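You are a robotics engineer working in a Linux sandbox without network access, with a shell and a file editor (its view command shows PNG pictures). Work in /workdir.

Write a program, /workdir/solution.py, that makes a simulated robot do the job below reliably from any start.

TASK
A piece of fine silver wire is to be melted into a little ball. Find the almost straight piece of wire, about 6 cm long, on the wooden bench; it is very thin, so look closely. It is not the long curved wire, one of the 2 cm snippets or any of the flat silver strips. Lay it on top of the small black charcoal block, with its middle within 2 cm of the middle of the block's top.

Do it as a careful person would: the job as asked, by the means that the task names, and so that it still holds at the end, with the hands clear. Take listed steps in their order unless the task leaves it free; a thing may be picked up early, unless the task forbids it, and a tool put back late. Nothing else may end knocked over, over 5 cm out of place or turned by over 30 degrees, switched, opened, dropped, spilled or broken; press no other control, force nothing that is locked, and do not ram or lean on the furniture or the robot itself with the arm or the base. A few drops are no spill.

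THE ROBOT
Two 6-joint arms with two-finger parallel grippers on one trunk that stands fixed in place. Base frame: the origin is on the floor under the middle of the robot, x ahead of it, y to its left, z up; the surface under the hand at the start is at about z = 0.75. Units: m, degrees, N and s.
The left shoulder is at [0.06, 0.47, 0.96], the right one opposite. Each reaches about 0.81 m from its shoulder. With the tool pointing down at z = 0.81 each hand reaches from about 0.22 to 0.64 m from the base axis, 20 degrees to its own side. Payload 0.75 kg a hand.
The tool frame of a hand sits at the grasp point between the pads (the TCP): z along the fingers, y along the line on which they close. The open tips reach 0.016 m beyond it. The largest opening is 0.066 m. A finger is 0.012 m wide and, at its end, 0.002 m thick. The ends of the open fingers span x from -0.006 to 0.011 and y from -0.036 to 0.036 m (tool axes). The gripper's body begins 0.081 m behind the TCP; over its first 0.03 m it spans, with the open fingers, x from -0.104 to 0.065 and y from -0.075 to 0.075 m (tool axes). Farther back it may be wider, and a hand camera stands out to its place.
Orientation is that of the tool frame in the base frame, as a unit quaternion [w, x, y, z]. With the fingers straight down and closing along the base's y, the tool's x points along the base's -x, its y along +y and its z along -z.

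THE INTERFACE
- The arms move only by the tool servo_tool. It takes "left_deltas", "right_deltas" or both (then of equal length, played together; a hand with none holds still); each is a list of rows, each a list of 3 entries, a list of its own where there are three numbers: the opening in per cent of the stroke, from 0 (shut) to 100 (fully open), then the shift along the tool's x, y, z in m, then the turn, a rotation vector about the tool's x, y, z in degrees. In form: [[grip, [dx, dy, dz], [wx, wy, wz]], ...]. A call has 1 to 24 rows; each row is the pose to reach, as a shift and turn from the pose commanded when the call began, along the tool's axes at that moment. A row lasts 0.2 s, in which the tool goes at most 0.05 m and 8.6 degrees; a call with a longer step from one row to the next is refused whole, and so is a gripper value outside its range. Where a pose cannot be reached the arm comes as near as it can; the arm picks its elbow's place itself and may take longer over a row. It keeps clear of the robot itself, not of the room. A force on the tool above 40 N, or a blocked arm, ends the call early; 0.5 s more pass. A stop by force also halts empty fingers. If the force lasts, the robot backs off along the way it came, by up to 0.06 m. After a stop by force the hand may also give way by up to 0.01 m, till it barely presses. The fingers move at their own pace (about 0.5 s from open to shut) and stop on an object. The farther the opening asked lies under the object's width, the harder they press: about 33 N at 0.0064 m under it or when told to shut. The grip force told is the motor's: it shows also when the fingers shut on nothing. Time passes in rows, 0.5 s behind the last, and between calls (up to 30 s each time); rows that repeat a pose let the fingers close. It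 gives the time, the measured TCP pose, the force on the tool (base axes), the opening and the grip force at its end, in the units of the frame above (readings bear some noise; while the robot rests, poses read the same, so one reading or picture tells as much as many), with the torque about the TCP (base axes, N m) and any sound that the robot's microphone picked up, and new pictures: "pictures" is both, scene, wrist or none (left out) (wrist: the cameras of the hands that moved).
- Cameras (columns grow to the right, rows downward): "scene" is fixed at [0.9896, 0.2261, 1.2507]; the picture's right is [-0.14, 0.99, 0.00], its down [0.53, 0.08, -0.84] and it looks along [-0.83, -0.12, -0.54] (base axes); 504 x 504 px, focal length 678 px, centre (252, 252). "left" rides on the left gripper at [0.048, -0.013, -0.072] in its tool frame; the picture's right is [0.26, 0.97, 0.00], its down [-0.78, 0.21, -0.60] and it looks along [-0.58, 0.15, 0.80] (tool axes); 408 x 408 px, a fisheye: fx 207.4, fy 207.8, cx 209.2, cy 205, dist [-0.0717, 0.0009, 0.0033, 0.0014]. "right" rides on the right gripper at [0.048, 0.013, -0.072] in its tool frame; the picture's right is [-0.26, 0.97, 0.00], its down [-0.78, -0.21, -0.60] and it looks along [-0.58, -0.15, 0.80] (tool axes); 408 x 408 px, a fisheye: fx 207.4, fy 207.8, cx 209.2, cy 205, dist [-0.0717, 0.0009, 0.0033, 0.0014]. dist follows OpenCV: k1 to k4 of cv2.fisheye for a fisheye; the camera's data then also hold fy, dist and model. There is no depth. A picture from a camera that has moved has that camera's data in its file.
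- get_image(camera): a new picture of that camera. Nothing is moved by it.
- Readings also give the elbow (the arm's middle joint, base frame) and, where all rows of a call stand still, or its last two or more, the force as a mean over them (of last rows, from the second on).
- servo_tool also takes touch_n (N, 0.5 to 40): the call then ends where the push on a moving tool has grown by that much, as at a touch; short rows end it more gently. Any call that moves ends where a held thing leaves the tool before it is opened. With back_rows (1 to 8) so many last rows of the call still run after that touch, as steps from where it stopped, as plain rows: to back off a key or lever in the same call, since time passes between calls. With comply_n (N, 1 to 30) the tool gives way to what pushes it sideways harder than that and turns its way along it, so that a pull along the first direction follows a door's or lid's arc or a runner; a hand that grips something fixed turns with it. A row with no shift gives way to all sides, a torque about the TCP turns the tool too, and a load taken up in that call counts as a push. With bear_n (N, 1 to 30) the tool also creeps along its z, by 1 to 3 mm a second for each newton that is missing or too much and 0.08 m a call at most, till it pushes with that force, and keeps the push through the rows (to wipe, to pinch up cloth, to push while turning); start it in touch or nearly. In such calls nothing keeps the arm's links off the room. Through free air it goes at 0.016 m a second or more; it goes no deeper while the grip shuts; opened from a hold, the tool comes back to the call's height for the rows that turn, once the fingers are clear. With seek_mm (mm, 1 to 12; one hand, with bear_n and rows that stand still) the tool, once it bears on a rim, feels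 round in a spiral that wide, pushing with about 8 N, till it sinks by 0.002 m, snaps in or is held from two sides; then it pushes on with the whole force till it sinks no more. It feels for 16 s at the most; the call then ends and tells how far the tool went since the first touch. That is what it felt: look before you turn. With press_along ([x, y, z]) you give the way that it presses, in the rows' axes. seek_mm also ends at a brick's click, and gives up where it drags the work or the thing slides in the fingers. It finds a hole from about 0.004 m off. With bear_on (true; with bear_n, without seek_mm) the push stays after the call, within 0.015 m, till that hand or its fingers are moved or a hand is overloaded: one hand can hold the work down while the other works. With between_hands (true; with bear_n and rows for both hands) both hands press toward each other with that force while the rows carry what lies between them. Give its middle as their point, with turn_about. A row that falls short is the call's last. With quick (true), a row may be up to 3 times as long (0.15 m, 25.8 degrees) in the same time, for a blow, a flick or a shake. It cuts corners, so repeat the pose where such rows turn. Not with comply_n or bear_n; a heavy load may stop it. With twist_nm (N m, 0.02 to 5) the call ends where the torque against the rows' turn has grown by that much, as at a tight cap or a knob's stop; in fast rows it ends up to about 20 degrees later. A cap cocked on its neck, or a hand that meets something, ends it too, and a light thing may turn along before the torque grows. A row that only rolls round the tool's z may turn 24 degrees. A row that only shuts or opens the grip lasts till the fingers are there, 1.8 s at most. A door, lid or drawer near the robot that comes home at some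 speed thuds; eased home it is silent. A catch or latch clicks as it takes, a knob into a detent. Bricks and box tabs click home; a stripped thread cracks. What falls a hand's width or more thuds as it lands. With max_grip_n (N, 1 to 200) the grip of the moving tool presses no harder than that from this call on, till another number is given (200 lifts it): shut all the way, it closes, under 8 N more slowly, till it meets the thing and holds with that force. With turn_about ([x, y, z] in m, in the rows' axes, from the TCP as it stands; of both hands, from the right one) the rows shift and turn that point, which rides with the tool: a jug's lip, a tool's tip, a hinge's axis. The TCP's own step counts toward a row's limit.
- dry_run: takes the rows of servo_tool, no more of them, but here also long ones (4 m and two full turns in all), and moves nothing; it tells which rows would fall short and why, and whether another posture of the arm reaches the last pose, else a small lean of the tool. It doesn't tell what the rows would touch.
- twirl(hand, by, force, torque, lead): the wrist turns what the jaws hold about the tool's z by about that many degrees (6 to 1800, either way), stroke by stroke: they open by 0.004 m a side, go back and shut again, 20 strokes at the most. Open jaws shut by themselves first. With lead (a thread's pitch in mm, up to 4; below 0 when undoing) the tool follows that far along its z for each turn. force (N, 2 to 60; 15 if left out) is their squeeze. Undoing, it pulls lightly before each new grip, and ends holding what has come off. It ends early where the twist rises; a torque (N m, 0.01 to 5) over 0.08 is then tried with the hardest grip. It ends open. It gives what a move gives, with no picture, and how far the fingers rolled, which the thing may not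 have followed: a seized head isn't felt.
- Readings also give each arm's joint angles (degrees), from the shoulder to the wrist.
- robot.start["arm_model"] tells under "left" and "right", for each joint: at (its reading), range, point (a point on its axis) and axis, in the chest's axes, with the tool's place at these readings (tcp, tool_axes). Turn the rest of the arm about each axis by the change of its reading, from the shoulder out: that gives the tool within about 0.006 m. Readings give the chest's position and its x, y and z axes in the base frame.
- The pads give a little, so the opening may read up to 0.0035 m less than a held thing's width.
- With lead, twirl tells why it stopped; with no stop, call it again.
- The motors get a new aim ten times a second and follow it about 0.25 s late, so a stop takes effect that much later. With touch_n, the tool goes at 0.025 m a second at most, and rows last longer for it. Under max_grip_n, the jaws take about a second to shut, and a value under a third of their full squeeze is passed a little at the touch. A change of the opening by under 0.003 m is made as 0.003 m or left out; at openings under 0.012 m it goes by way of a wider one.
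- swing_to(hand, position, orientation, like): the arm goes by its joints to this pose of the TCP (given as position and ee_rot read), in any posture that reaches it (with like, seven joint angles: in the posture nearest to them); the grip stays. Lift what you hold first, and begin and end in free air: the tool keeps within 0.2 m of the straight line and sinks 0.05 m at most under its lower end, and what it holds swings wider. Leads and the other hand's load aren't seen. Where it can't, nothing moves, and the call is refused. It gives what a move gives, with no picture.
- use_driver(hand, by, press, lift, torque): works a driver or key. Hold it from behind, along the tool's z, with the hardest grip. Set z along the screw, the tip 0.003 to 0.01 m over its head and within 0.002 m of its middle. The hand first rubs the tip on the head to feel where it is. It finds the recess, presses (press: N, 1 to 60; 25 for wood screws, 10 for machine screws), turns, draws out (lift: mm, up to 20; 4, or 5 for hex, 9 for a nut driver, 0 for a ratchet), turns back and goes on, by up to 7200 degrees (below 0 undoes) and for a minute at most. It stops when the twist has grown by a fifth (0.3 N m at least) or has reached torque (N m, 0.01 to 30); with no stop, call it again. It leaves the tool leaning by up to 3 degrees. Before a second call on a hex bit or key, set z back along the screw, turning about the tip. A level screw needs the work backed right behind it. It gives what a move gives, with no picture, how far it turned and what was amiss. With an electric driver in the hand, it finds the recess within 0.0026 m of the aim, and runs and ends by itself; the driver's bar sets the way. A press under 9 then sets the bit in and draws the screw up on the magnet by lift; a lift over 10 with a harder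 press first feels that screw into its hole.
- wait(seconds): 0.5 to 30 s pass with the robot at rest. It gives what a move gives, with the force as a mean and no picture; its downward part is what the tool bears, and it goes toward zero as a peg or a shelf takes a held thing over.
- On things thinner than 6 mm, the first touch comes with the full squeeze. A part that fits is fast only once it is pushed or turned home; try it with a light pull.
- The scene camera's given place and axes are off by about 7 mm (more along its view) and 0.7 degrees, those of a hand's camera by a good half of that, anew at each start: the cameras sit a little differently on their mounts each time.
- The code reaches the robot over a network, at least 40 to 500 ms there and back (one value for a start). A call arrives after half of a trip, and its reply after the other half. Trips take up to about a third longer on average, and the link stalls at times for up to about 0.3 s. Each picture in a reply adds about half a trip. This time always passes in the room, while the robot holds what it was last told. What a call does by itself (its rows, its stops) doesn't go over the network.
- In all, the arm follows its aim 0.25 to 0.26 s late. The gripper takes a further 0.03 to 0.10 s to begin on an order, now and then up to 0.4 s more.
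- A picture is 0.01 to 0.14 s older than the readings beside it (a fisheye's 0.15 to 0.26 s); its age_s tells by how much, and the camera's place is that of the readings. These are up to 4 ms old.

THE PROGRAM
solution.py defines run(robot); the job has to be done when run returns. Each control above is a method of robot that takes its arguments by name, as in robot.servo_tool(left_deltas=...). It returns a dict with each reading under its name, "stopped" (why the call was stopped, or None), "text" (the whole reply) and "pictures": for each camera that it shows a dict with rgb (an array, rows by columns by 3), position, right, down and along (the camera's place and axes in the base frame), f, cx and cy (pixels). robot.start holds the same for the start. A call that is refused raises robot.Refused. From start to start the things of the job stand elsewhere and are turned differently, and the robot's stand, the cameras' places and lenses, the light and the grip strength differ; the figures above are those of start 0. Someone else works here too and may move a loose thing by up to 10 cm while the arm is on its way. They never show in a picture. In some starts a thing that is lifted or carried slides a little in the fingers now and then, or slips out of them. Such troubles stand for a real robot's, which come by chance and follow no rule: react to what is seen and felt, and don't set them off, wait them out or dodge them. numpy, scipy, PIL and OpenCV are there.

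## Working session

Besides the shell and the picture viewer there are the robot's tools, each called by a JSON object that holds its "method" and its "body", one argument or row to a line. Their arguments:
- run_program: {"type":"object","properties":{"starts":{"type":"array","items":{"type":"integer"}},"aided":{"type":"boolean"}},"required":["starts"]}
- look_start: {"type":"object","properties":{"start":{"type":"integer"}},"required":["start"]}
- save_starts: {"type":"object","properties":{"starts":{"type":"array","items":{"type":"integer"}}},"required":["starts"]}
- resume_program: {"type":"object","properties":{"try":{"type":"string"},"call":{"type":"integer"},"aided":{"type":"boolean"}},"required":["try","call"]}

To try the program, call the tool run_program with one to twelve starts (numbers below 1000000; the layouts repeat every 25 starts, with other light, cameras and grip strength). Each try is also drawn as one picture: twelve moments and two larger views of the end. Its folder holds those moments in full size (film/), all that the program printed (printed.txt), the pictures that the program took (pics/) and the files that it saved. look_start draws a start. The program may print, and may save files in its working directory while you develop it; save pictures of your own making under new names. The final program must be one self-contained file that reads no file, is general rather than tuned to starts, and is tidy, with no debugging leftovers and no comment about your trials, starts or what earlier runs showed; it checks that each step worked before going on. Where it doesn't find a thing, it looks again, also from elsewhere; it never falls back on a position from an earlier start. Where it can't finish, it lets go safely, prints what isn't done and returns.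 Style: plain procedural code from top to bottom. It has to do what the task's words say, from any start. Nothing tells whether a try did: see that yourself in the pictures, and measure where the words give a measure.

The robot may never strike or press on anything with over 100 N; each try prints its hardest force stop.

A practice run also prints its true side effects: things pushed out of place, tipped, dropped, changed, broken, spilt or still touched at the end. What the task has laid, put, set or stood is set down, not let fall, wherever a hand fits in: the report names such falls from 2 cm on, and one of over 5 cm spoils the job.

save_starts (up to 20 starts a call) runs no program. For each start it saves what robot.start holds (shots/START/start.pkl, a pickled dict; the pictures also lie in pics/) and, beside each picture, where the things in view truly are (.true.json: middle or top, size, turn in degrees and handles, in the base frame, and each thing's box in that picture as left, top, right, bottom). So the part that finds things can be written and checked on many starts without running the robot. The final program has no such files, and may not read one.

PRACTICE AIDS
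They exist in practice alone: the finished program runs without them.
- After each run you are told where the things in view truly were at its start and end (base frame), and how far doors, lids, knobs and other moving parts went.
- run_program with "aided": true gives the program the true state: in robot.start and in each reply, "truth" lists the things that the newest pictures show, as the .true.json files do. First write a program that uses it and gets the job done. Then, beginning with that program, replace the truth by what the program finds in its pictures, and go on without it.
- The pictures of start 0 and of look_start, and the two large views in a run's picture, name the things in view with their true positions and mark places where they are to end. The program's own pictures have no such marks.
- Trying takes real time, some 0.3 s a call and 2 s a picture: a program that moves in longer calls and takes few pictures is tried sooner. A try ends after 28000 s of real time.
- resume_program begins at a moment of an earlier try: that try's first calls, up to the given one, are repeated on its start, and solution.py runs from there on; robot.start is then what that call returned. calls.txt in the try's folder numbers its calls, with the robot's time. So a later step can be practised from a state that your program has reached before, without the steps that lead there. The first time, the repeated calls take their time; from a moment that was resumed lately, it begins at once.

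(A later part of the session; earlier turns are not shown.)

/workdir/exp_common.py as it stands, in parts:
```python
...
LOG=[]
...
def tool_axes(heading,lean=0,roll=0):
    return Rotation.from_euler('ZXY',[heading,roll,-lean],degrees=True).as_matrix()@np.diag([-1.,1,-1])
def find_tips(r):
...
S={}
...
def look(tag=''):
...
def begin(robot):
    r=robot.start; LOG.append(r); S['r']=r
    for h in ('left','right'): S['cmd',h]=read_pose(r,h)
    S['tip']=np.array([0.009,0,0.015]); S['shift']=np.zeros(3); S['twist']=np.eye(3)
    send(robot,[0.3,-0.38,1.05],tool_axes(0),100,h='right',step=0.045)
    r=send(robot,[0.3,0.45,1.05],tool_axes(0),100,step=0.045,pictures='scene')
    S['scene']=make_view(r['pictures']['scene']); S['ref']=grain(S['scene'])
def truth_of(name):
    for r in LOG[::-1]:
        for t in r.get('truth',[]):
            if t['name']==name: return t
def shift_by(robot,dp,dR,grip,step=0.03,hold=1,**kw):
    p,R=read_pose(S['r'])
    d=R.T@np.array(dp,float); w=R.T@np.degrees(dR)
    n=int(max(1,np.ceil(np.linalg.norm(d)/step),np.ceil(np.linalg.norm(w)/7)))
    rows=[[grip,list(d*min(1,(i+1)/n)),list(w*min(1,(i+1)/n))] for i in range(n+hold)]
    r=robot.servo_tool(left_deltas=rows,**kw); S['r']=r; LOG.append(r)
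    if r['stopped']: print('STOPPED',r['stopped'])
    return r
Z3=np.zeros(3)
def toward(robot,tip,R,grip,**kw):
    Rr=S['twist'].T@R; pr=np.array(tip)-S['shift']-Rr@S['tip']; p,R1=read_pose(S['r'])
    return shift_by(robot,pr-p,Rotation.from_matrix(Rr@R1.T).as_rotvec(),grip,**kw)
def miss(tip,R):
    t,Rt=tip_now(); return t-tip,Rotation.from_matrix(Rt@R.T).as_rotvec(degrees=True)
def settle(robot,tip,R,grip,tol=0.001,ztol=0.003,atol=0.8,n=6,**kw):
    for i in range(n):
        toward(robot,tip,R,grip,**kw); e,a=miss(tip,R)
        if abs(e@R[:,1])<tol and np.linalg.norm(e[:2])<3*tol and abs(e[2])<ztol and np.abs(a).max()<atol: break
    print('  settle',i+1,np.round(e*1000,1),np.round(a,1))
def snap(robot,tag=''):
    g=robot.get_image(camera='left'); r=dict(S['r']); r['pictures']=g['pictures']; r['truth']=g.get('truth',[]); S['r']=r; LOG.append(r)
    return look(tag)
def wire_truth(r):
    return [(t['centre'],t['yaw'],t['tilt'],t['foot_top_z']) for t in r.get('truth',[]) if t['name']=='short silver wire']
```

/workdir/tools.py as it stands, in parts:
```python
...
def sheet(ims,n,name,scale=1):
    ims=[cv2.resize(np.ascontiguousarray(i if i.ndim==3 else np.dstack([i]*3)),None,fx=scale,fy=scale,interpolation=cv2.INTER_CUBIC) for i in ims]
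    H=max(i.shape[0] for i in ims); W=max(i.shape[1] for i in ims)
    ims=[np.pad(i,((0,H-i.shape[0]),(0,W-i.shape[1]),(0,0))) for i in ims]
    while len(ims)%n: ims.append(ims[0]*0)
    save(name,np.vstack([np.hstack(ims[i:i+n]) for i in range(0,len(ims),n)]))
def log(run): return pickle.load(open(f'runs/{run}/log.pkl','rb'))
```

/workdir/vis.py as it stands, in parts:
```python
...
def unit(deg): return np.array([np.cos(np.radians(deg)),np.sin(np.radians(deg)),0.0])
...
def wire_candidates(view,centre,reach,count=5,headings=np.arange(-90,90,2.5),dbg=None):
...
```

```bash
cd /workdir; python3 -c "
from tools import *
L=log('006_start0')
idx=[i for i,r in enumerate(L) if r.get('tag')=='down']
ims=[]
for i in idx[1:]:
    for j in (i,i+1,i+2):
        r=L[j]; print(j,r['clock'],r['left_position'],r['left_finger_gap'],r['left_finger_force'],r['stopped'])
        ims.append((255*(r['pictures']['left']['rgb'][110:200,150:270]/255.)**.6).astype('u1'))
sheet(ims,3,'tmp/a.png',3.5)
print([ (r['clock'],t['centre']) for r in L for t in r.get('truth',[]) if t['name']=='charcoal block'][:8])
print(L[idx[1]-1]['text'][-500:])
"
```

```text
35 56.5 [0.5458, 0.1478, 0.7651] 0.0132 1.3 None
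36 60.4 [0.5458, 0.1455, 0.7657] 0.0 1.2 None
37 63.7 [0.5369, 0.1513, 0.7809] 0.0 0.1 None
54 88.3 [0.528, 0.1421, 0.7658] 0.0134 1.6 None
55 96.2 [0.5285, 0.1412, 0.7657] 0.0097 2.2 None
56 99.3 [0.5214, 0.144, 0.7861] 0.0 23.4 None
75 126.1 [0.5102, 0.1384, 0.7659] 0.0132 0.9 None
76 129.7 [0.5119, 0.1361, 0.7667] 0.0 12.3 None
77 132.8 [0.5048, 0.1394, 0.7907] 0.0 12.4 None
92 154.6 [0.5012, 0.1387, 0.765] 0.0139 1.3 None
93 158.0 [0.4999, 0.1377, 0.7649] 0.0 25.4 None
94 161.3 [0.4949, 0.1436, 0.784] 0.0 25.9 None
[(0.0, [0.501, 0.057, 0.76]), (2.2, [0.501, 0.057, 0.76]), (4.0, [0.501, 0.057, 0.76]), (8.5, [0.501, 0.057, 0.76]), (11.4, [0.501, 0.057, 0.76]), (12.8, [0.501, 0.057, 0.76]), (12.8, [0.501, 0.057, 0.76]), (14.9, [0.501, 0.057, 0.76])]
984, -0.3813, 1.0497]
right_ee_rot: [-0.002, 0.001, 1.0, 0.006]
right_contact_force: [2.9, 0.6, -1.1]
right_mean force: [2.01, 0.96, -0.48]
right_torque: [0.03, -0.04, -0.06]
right_finger_gap: 0.066
right_finger_force: 0.1
right_joint angles: [19.8, -19.7, 0.0, 112.2, 0.8, 87.5, 19.8]
right_elbow: [0.017, -0.4849, 1.2622]
left joints allow a turn about the tool's z of: [130.0, -220.0]
chest position: [-0.0003, 0.0001, 0.9598]
chest axes: [[1.0, 0.0, 0.0002], [0.0, 1.0, 0.0], [-0.0002, 0.0, 1.0]]
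```

View /workdir/tmp/a.png

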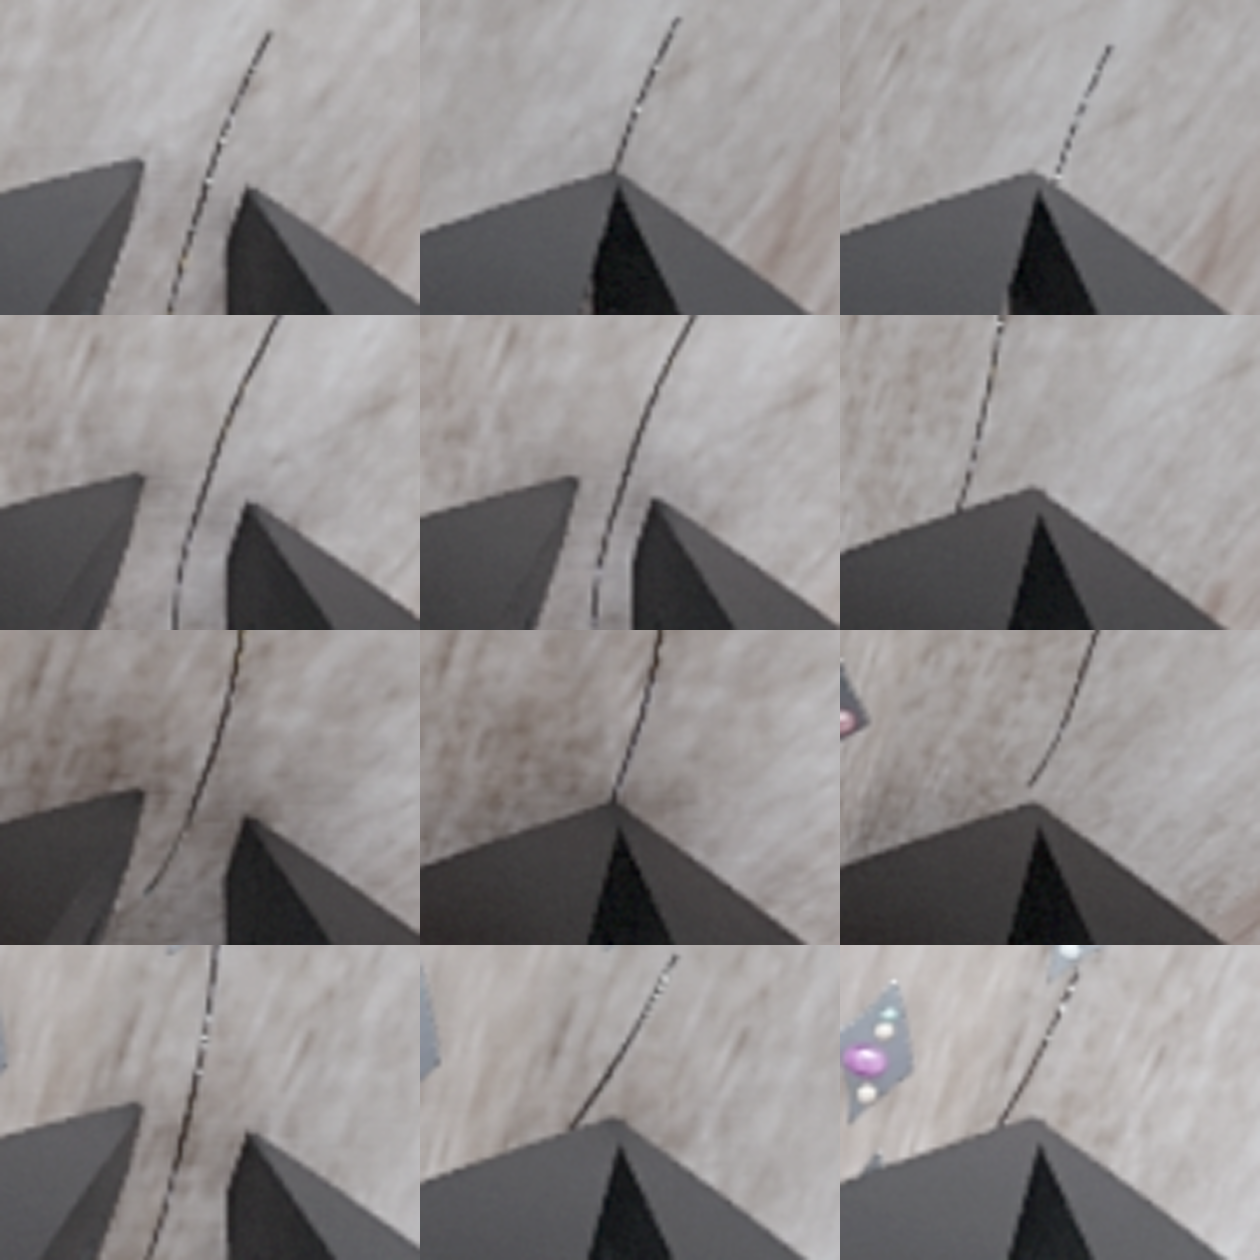

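```bash
cd /workdir; cat > exp4.py <<'E'
def run(robot):
    try: trial(robot)
    finally: pickle.dump(LOG,open('log.pkl','wb'))
def brief(tag,r):
    print('   ',tag,'gap',r['left_finger_gap'],'F',r['left_finger_force'],r['left_contact_force'],r['left_position'],wire_truth(r))
def trial(robot):
    begin(robot)
    r=toward(robot,[0.42,0.05,0.93],tool_axes(-45,10),100,hold=3,pictures='wrist'); t=find_tips(r); S['tip']=t[0]; look('survey')
    off=None
    for lean,grip,force,press in CASES:
        print('=== lean',lean,'grip',grip,'force',force,'press',press)
        t=truth_of('short silver wire'); c=np.array(t['centre'],float); hd=(t['yaw']+(23.5 if t['tilt']<90 else -23.5)+150)%180-150
        at=c+(0 if off is None else off)
        toward(robot,[at[0],at[1],0.83],tool_axes(hd,lean),60,max_grip_n=200)
        settle(robot,[at[0],at[1],0.785],tool_axes(hd,lean),60,tol=0.004,ztol=0.005,atol=3); v=snap(robot,'hover')
        w=wire_candidates(v,at,0.055,1,hd+np.arange(-8,9,1.))[0]
        if w['score']<0.5 or np.linalg.norm(w['at']-at)>0.025: print('no wire',w); return
        at=w['at']; hd=w['heading']; R=tool_axes(hd,lean); off=at-c
        g=at+unit(hd)*(-0.005 if lean==0 else 0)
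        settle(robot,[g[0],g[1],0.765],R,18,step=0.01); snap(robot,'low')
        settle(robot,[g[0],g[1],0.755],R,18,step=0.005)
        r=shift_by(robot,Z3,Z3,18,hold=5,bear_n=1); brief('touch',r)
        r=shift_by(robot,Z3,Z3,6,hold=3); brief('narrow',r)
        r=shift_by(robot,Z3,Z3,6,hold=5,bear_n=press); brief('press',r); snap(robot,'down')
        e,a=miss(np.array([g[0],g[1],0.75]),R); print('    off along/across/up',np.round(1000*np.array([e@unit(hd),e@unit(hd+90),e[2]]),1),'tilt',np.round(a,1))
        r=shift_by(robot,Z3,Z3,grip,hold=5,max_grip_n=force,pictures='wrist'); brief('shut',r)
        r=shift_by(robot,[0,0,0.045],Z3,grip,step=0.003,hold=2,pictures='wrist'); brief('lifted',r)
        if not wire_truth(r): 
            r=robot.get_image(camera='scene'); LOG.append(r); print('scene',wire_truth(r))
            if not wire_truth(r): return
        if wire_truth(r)[0][0][2]>0.755:
            print('    HELD')
            settle(robot,[g[0],g[1],0.755],R,grip,step=0.005,tol=0.002)
            r=shift_by(robot,Z3,Z3,grip,hold=5,bear_n=1)
            r=shift_by(robot,Z3,Z3,8,hold=4,max_grip_n=200)
            r=shift_by(robot,[0,0,0.05],Z3,8,step=0.01,hold=2,pictures='wrist'); brief('released',r)
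E
(cat vis.py exp_common.py; echo 'CASES=[(0,0.1,200,1),(0,0.1,200,5),(0,0.6,200,2),(15,0.1,200,2),(0,0,3,2),(0,0,200,6),(15,0,200,6)]'; cat exp4.py) > solution.py
```

```text
(no output)
```

{"method": "run_program", "body": {
  "starts": [3],
  "aided": true
}}

```text
start 3: the program ran to its end; ended at 109 s after 68 calls; force stops 0; side effects: wire short on the floor; wire short was dropped, not set down; picture: runs/007_start3/film.png
truly, at the start (base frame, m): short silver wire middle [0.345, -0.005, 0.75], turned -90.0 degrees; charcoal block middle [0.613, 0.098, 0.76], turned 179.0 degrees; silver bezel strip middle [0.328, 0.204, 0.751], turned -90.0 degrees; long silver offcut middle [0.38, 0.231, 0.75], turned -90.0 degrees; first silver bezel strip bend middle [0.336, 0.186, 0.75], turned to 0.0 degrees (shut 0.0, open 80.0); short silver offcut middle [0.394, 0.228, 0.75], turned -90.0 degrees; second silver bezel strip bend middle [0.345, 0.17, 0.75], turned to 0.0 degrees (shut 0.0, open 80.0); brass tweezers middle [0.44, 0.221, 0.755], turned 46.0 degrees; third silver bezel strip bend middle [0.352, 0.154, 0.751], turned to 0.0 degrees (shut 0.0, open 80.0); brass tweezers arm middle [0.439, 0.227, 0.755], turned to -0.0 degrees (shut 0.0, open 4.0); fourth silver bezel strip bend middle [0.358, 0.141, 0.752], turned to 0.0 degrees (shut 0.0, open 80.0); soldering pick middle [0.434, 0.177, 0.754], turned 43.0 degrees; silver star plate middle [0.464, 0.143, 0.75], turned -90.0 degrees; silver star plate middle [0.487, 0.176, 0.75], turned -90.0 degrees; torch igniter button middle [0.585, -0.075, 0.897], slid to -0.0 (shut 0.0, open 0.005); torch gas knob middle [0.585, -0.1, 0.875], turned to 0.0 degrees (shut 0.0,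 open 120.0)
truly, at the end (base frame, m): charcoal block middle [0.613, 0.098, 0.76], turned 179.0 degrees; third long silver wire bend middle [0.394, 0.0, 0.75], turned to -0.0 degrees (shut 0.0, open 80.0); second long silver wire bend middle [0.415, 0.029, 0.75], turned to -0.0 degrees (shut 0.0, open 80.0); first long silver wire bend middle [0.417, 0.064, 0.75], turned to -0.0 degrees (shut 0.0, open 80.0); long silver wire middle [0.403, 0.096, 0.75], turned -90.0 degrees; thin silver offcut middle [0.447, 0.086, 0.75], turned -90.0 degrees; silver star plate middle [0.47, 0.115, 0.75], turned -90.0 degrees; red stone middle [0.475, 0.114, 0.752], turned -60.0 degrees; soldering pick middle [0.434, 0.177, 0.754], turned 43.0 degrees; silver star plate middle [0.464, 0.143, 0.75], turned -90.0 degrees; brass tweezers middle [0.44, 0.221, 0.755], turned 46.0 degrees; silver star plate middle [0.487, 0.176, 0.75], turned -90.0 degrees; long silver offcut middle [0.38, 0.231, 0.75], turned -90.0 degrees; narrow silver ring middle [0.515, -0.18, 0.756], turned -90.0 degrees; brass tweezers arm middle [0.439, 0.227, 0.755], turned to -0.0 degrees (shut 0.0, open 4.0); butane blowtorch middle [0.585, -0.059, 0.821], turned -90.0 degrees
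truly, parts that move: first silver bezel strip bend turns from 0 (shut) to 80 (open) degrees: 0 at the start, 0 to 0 on the way, 0 at the end; second silver bezel strip bend turns from 0 (shut) to 80 (open) degrees: 0 at the start, 0 to 0 on the way, 0 at the end; third silver bezel strip bend turns from 0 (shut) to 80 (open) degrees: 0 at the start, 0 to 0 on the way, 0 at the end; brass tweezers arm turns from 0 (shut) to 4 (open) degrees: -0 at the start, -0 to -0 on the way, -0 at the end; fourth silver bezel strip bend turns from 0 (shut) to 80 (open) degrees: 0 at the start, 0 to 0 on the way, 0 at the end; torch igniter button slides from 0 (shut) to 5 (open) mm: -0 at the start, -0 to -0 on the way, -0 at the end; torch gas knob turns from 0 (shut) to 120 (open) degrees: 0 at the start, 0 to 0 on the way, 0 at the end; third hand jaw turns from 0 (shut) to 10 (open) degrees: -0 at the start, -0 to -0 on the way, -0 at the end
 [-0.5  0.7  1.5] tip [0.3354 0.002  0.7508]
    off along/across/up [-1.9 -0.8  0.8] tilt [ 0.1  0.3 -0.3]
    shut gap 0.0 F 31.1 [-9.6, 15.7, 9.3] [0.3408, -0.0098, 0.7663] [([0.341, -0.007, 0.751], -89.0, 20, [0.743, 0.759])]
    lifted gap 0.0 F 25.5 [-2.5, 2.1, -8.5] [0.3367, -0.0022, 0.7791] [([0.341, -0.006, 0.75], -90.0, 0, [0.75, 0.751])]
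=== lean 0 grip 0.6 force 200 press 2
  settle 2 [ 0.6 -1.   1.5] [-0.   0.1  0.2]
look hover 175 189 shift [-0.1 -3.2 -7.5] twist [-0.5  0.8  1.4] tip [ 0.3387 -0.0054  0.787 ]
  settle 3 [ 0.2  0.6 -1.7] [0.  0.  0.3]
look low 102 108 shift [ 0.1 -3.  -7.8] twist [-0.5  0.7  1.4] tip [0.3361 0.0018 0.763 ]
  settle 2 [ 0.   0.  -0.6] [ 0.2  0.1 -0.2]
    touch gap 0.012 F 0.0 [-10.7, 18.1, 5.6] [0.3411, -0.0105, 0.7661] [([0.341, -0.006, 0.75], -90.0, 0, [0.75, 0.751])]
    narrow gap 0.0042 F 0.4 [-0.5, -0.5, 8.7] [0.3407, -0.0115, 0.7661] [([0.341, -0.006, 0.75], -90.0, 0, [0.75, 0.751])]
    press gap 0.0042 F 0.3 [-0.2, 0.4, 8.1] [0.3407, -0.0115, 0.7661] [([0.341, -0.006, 0.75], -90.0, 0, [0.75, 0.751])]
look down 74 78 shift [-0.  -2.7 -7.6] twist [-0.5  0.7  1.5] tip [ 3.354e-01 -2.000e-04  7.512e-01]
    off along/across/up [ 0.9 -0.7  1.2] tilt [-0.   0.1 -0.3]
    shut gap 0.0 F 25.8 [1.6, -4.7, 7.3] [0.3408, -0.0127, 0.767] [([0.34, -0.007, 0.75], -90.0, 2, [0.749, 0.751])]
    lifted gap 0.0 F 25.7 [0.7, -2.9, -7.2] [0.3376, -0.0057, 0.7859] [([0.34, -0.007, 0.75], -90.0, 0, [0.75, 0.751])]
=== lean 15 grip 0.1 force 200 press 2
  settle 2 [ 1.5  0.7 -0.4] [-0.2  0.1 -0.1]
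look hover 155 161 shift [ 1.2 -4.3 -5.6] twist [-0.7  0.9  1.4] tip [ 0.3394 -0.0055  0.7866]
  settle 1 [-0.8  2.1 -1.8] [ 0.3 -0.1 -0.1]
look low 91 99 shift [ 1.6 -4.5 -5.6] twist [-0.6  0.8  1.5] tip [ 0.3362 -0.0022  0.7632]
  settle 1 [-1.   1.6 -2.9] [ 0.  -0.1  0.4]
    touch gap 0.012 F 0.0 [-5.7, 11.0, 8.3] [0.3386, -0.0101, 0.7678] [([0.34, -0.007, 0.75], -90.0, 0, [0.75, 0.751])]
    narrow gap 0.004 F 0.4 [-5.0, 9.5, 9.6] [0.3364, -0.0115, 0.7678] [([0.337, -0.008, 0.75], -88.0, 0, [0.75, 0.751])]
    press gap 0.004 F 0.4 [-8.2, 10.8, 7.1] [0.3364, -0.0115, 0.7678] [([0.337, -0.008, 0.75], -88.0, 0, [0.75, 0.751])]
look down 62 69 shift [ 1.2 -4.3 -6.1] twist [-0.5  0.8  1.7] tip [ 0.3332 -0.004   0.7508]
    off along/across/up [-1.6 -3.   0.8] tilt [0.  0.3 0.4]
    shut gap 0.0 F 25.7 [-1.0, 2.5, 10.0] [0.3369, -0.0116, 0.7678] []
    lifted gap 0.0 F 25.4 [-0.7, 0.5, -8.9] [0.3331, -0.0041, 0.7865] []
scene []
```

```bash
cd /workdir; for d in runs/007*; do echo $d; cat $d/printed.txt | sed 's/  */ /g;s/, /,/g' | grep -v '^look \|settle' | cut -c1-220; done
```

```text
runs/007_start3
=== lean 0 grip 0.1 force 200 press 1
 touch gap 0.012 F 0.0 [-2.8,5.3,8.5] [0.3437,-0.0083,0.7661] [([0.345,-0.005,0.75],-90.0,0,[0.75,0.751])]
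 narrow gap 0.0042 F 0.9 [-3.0,4.7,8.5] [0.3423,-0.009,0.7661] [([0.344,-0.006,0.75],-90.0,0,[0.75,0.751])]
 press gap 0.0042 F 0.4 [1.2,-2.1,5.6] [0.3423,-0.009,0.7661] [([0.344,-0.006,0.75],-90.0,0,[0.75,0.751])]
 off along/across/up [-1.7 -2.2 1. ] tilt [ 0.3 0.3 -0.3]
 shut gap 0.0 F 25.8 [-7.4,11.7,6.9] [0.3423,-0.0098,0.7669] [([0.343,-0.007,0.75],-91.0,0,[0.75,0.751])]
 lifted gap 0.0 F 26.1 [-0.3,-0.9,-8.2] [0.3391,-0.0031,0.7847] [([0.342,-0.006,0.75],-91.0,0,[0.75,0.751])]
=== lean 0 grip 0.1 force 200 press 5
 touch gap 0.012 F 0.1 [-5.3,10.1,6.4] [0.3407,-0.0093,0.7661] [([0.342,-0.006,0.75],-91.0,0,[0.75,0.751])]
 narrow gap 0.0044 F 1.4 [-9.5,15.9,6.2] [0.3407,-0.0093,0.7661] [([0.342,-0.006,0.75],-91.0,0,[0.75,0.751])]
 press gap 0.0044 F 1.2 [-9.9,16.9,10.1] [0.3408,-0.0093,0.7661] [([0.342,-0.006,0.75],-91.0,0,[0.75,0.751])]
 off along/across/up [-1.9 -0.8 0.8] tilt [ 0.1 0.3 -0.3]
 shut gap 0.0 F 31.1 [-9.6,15.7,9.3] [0.3408,-0.0098,0.7663] [([0.341,-0.007,0.751],-89.0,20,[0.743,0.759])]
 lifted gap 0.0 F 25.5 [-2.5,2.1,-8.5] [0.3367,-0.0022,0.7791] [([0.341,-0.006,0.75],-90.0,0,[0.75,0.751])]
=== lean 0 grip 0.6 force 200 press 2
 touch gap 0.012 F 0.0 [-10.7,18.1,5.6] [0.3411,-0.0105,0.7661] [([0.341,-0.006,0.75],-90.0,0,[0.75,0.751])]
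 narrow gap 0.0042 F 0.4 [-0.5,-0.5,8.7] [0.3407,-0.0115,0.7661] [([0.341,-0.006,0.75],-90.0,0,[0.75,0.751])]
 press gap 0.0042 F 0.3 [-0.2,0.4,8.1] [0.3407,-0.0115,0.7661] [([0.341,-0.006,0.75],-90.0,0,[0.75,0.751])]
 off along/across/up [ 0.9 -0.7 1.2] tilt [-0. 0.1 -0.3]
 shut gap 0.0 F 25.8 [1.6,-4.7,7.3] [0.3408,-0.0127,0.767] [([0.34,-0.007,0.75],-90.0,2,[0.749,0.751])]
 lifted gap 0.0 F 25.7 [0.7,-2.9,-7.2] [0.3376,-0.0057,0.7859] [([0.34,-0.007,0.75],-90.0,0,[0.75,0.751])]
=== lean 15 grip 0.1 force 200 press 2
 touch gap 0.012 F 0.0 [-5.7,11.0,8.3] [0.3386,-0.0101,0.7678] [([0.34,-0.007,0.75],-90.0,0,[0.75,0.751])]
 narrow gap 0.004 F 0.4 [-5.0,9.5,9.6] [0.3364,-0.0115,0.7678] [([0.337,-0.008,0.75],-88.0,0,[0.75,0.751])]
 press gap 0.004 F 0.4 [-8.2,10.8,7.1] [0.3364,-0.0115,0.7678] [([0.337,-0.008,0.75],-88.0,0,[0.75,0.751])]
 off along/across/up [-1.6 -3. 0.8] tilt [0. 0.3 0.4]
 shut gap 0.0 F 25.7 [-1.0,2.5,10.0] [0.3369,-0.0116,0.7678] []
 lifted gap 0.0 F 25.4 [-0.7,0.5,-8.9] [0.3331,-0.0041,0.7865] []
scene []
```

```bash
cd /workdir; ls; cat exp_common.py; cat exp4.py
```

```text
exp1.py
exp2.py
exp3.py
exp4.py
exp_common.py
pics
runs
shots
solution.py
start0
t_tips.py
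tmp
tools.py
vis.py

import pickle
LOG=[]
def read_pose(r,h='left'):
    w,x,y,z=r[h+'_ee_rot']
    return np.array(r[h+'_position'],float), Rotation.from_quat([x,y,z,w]).as_matrix()
def tool_axes(heading,lean=0,roll=0):
    return Rotation.from_euler('ZXY',[heading,roll,-lean],degrees=True).as_matrix()@np.diag([-1.,1,-1])
def find_tips(r):
    v=make_view(r['pictures']['left']); p,R=read_pose(r)
    v['at']=R.T@(v['at']-p); v['axes']=R.T@v['axes']
    lum=v['rgb'].astype('f4').mean(2); out=[]
    for k,a1,a2 in ((-1,171,93),(1,116,30.5)):
        c=project(v,np.array([0.009,k*0.033,0.015]))
        U,V=np.meshgrid(np.arange(-22,22.1,.5)+c[0],np.arange(-22,22.1,.5)+c[1])
        g=lambda o: cv2.remap(lum,(U+o[0]).astype('f4'),(V+o[1]).astype('f4'),cv2.INTER_LINEAR)
        es=[]
        for a,sgn in ((a1,1),(a2,-1)):
            d=unit(a)[:2]; n=unit(a+90*sgn)[:2]
            es.append(np.maximum(sum(g(d*t+n)-g(d*t-n) for t in range(2,14))/12,0))
        s=np.sqrt(es[0]*es[1]); i=np.unravel_index(s.argmax(),s.shape); out.append((s[i],np.array([U[i],V[i]])))
    f=least_squares(lambda x:np.concatenate([project(v,x+[0,k*0.033,0])-b[1] for k,b in zip((-1,1),out)]),[0.009,0,0.015],x_scale=.001)
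    return f.x,np.abs(f.fun).max(),min(o[0] for o in out)
S={}
def send(robot,p,R,grip,h='left',step=0.03,hold=1,n=1,**kw):
    p0,R0=S['cmd',h]; p=np.array(p,float)
    d=R0.T@(p-p0); w=Rotation.from_matrix(R0.T@R).as_rotvec(degrees=True)
    n=int(max(n,np.ceil(np.linalg.norm(d)/step),np.ceil(np.linalg.norm(w)/7)))
    rows=[[grip,list(d*min(1,(i+1)/n)),list(w*min(1,(i+1)/n))] for i in range(n+hold)]
    r=robot.servo_tool(**{h+'_deltas':rows},**kw)
    S['cmd',h]=(p,R); S['r']=r; LOG.append(r)
    if r['stopped']: print('STOPPED',r['stopped']); S['cmd',h]=read_pose(r,h)
    return r
def tip_now():
    p,R=read_pose(S['r'])
    return p+R@S['tip']+S['shift'],S['twist']@R
def look(tag=''):
    r=S['r']; v=make_view(r['pictures']['left']); p,R=read_pose(r)
    tip=p+R@S['tip']; at=v['at']; axes=v['axes']
    v['at']=tip+S['shift']+S['twist']@(at-tip); v['axes']=S['twist']@axes
    w=register(v,S['ref'],(35,12,5,3) if not S.get('reg') else (14,5,3))
    if w is None: print('no registration'); return v
    S['reg']=True
    S['twist']=w['axes']@axes.T; S['shift']=w['at']+S['twist']@(tip-at)-tip
    r['view']=dict(at=w['at'],axes=w['axes']); r['tag']=tag
    print('look',tag,w['agree'],w['tried'],'shift',np.round(S['shift']*1000,1),'twist',np.round(Rotation.from_matrix(S['twist']).as_rotvec(degrees=True),1),'tip',np.round(tip_now()[0],4))
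    return w
def goto(robot,tip,R,grip,rel=False,**kw):
    Rr=S['twist'].T@R; pr=np.array(tip)-S['shift']-Rr@S['tip']
    if rel:
        p,R1=read_pose(S['r']); pc,Rc=S['cmd','left']
        pr=pc+pr-p; Rr=Rr@R1.T@Rc
    return send(robot,pr,Rr,grip,**kw)
def begin(robot):
    r=robot.start; LOG.append(r); S['r']=r
    for h in ('left','right'): S['cmd',h]=read_pose(r,h)
    S['tip']=np.array([0.009,0,0.015]); S['shift']=np.zeros(3); S['twist']=np.eye(3)
    send(robot,[0.3,-0.38,1.05],tool_axes(0),100,h='right',step=0.045)
    r=send(robot,[0.3,0.45,1.05],tool_axes(0),100,step=0.045,pictures='scene')
    S['scene']=make_view(r['pictures']['scene']); S['ref']=grain(S['scene'])
def truth_of(name):
    for r in LOG[::-1]:
        for t in r.get('truth',[]):
            if t['name']==name: return t
def shift_by(robot,dp,dR,grip,step=0.03,hold=1,**kw):
    p,R=read_pose(S['r'])
    d=R.T@np.array(dp,float); w=R.T@np.degrees(dR)
    n=int(max(1,np.ceil(np.linalg.norm(d)/step),np.ceil(np.linalg.norm(w)/7)))
    rows=[[grip,list(d*min(1,(i+1)/n)),list(w*min(1,(i+1)/n))] for i in range(n+hold)]
    r=robot.servo_tool(left_deltas=rows,**kw); S['r']=r; LOG.append(r)
    if r['stopped']: print('STOPPED',r['stopped'])
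    return r
Z3=np.zeros(3)
def toward(robot,tip,R,grip,**kw):
    Rr=S['twist'].T@R; pr=np.array(tip)-S['shift']-Rr@S['tip']; p,R1=read_pose(S['r'])
    return shift_by(robot,pr-p,Rotation.from_matrix(Rr@R1.T).as_rotvec(),grip,**kw)
def miss(tip,R):
    t,Rt=tip_now(); return t-tip,Rotation.from_matrix(Rt@R.T).as_rotvec(degrees=True)
def settle(robot,tip,R,grip,tol=0.001,ztol=0.003,atol=0.8,n=6,**kw):
    for i in range(n):
        toward(robot,tip,R,grip,**kw); e,a=miss(tip,R)
        if abs(e@R[:,1])<tol and np.linalg.norm(e[:2])<3*tol and abs(e[2])<ztol and np.abs(a).max()<atol: break
    print('  settle',i+1,np.round(e*1000,1),np.round(a,1))
def snap(robot,tag=''):
    g=robot.get_image(camera='left'); r=dict(S['r']); r['pictures']=g['pictures']; r['truth']=g.get('truth',[]); S['r']=r; LOG.append(r)
    return look(tag)
def wire_truth(r):
    return [(t['centre'],t['yaw'],t['tilt'],t['foot_top_z']) for t in r.get('truth',[]) if t['name']=='short silver wire']
def run(robot):
    try: trial(robot)
    finally: pickle.dump(LOG,open('log.pkl','wb'))
def brief(tag,r):
    print('   ',tag,'gap',r['left_finger_gap'],'F',r['left_finger_force'],r['left_contact_force'],r['left_position'],wire_truth(r))
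def trial(robot):
    begin(robot)
    r=toward(robot,[0.42,0.05,0.93],tool_axes(-45,10),100,hold=3,pictures='wrist'); t=find_tips(r); S['tip']=t[0]; look('survey')
    off=None
    for lean,grip,force,press in CASES:
        print('=== lean',lean,'grip',grip,'force',force,'press',press)
        t=truth_of('short silver wire'); c=np.array(t['centre'],float); hd=(t['yaw']+(23.5 if t['tilt']<90 else -23.5)+150)%180-150
        at=c+(0 if off is None else off)
        toward(robot,[at[0],at[1],0.83],tool_axes(hd,lean),60,max_grip_n=200)
        settle(robot,[at[0],at[1],0.785],tool_axes(hd,lean),60,tol=0.004,ztol=0.005,atol=3); v=snap(robot,'hover')
        w=wire_candidates(v,at,0.055,1,hd+np.arange(-8,9,1.))[0]
        if w['score']<0.5 or np.linalg.norm(w['at']-at)>0.025: print('no wire',w); return
        at=w['at']; hd=w['heading']; R=tool_axes(hd,lean); off=at-c
        g=at+unit(hd)*(-0.005 if lean==0 else 0)
        settle(robot,[g[0],g[1],0.765],R,18,step=0.01); snap(robot,'low')
        settle(robot,[g[0],g[1],0.755],R,18,step=0.005)
        r=shift_by(robot,Z3,Z3,18,hold=5,bear_n=1); brief('touch',r)
        r=shift_by(robot,Z3,Z3,6,hold=3); brief('narrow',r)
        r=shift_by(robot,Z3,Z3,6,hold=5,bear_n=press); brief('press',r); snap(robot,'down')
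        e,a=miss(np.array([g[0],g[1],0.75]),R); print('    off along/across/up',np.round(1000*np.array([e@unit(hd),e@unit(hd+90),e[2]]),1),'tilt',np.round(a,1))
        r=shift_by(robot,Z3,Z3,grip,hold=5,max_grip_n=force,pictures='wrist'); brief('shut',r)
        r=shift_by(robot,[0,0,0.045],Z3,grip,step=0.003,hold=2,pictures='wrist'); brief('lifted',r)
        if not wire_truth(r): 
            r=robot.get_image(camera='scene'); LOG.append(r); print('scene',wire_truth(r))
            if not wire_truth(r): return
        if wire_truth(r)[0][0][2]>0.755:
            print('    HELD')
            settle(robot,[g[0],g[1],0.755],R,grip,step=0.005,tol=0.002)
            r=shift_by(robot,Z3,Z3,grip,hold=5,bear_n=1)
            r=shift_by(robot,Z3,Z3,8,hold=4,max_grip_n=200)
            r=shift_by(robot,[0,0,0.05],Z3,8,step=0.01,hold=2,pictures='wrist'); brief('released',r)
```

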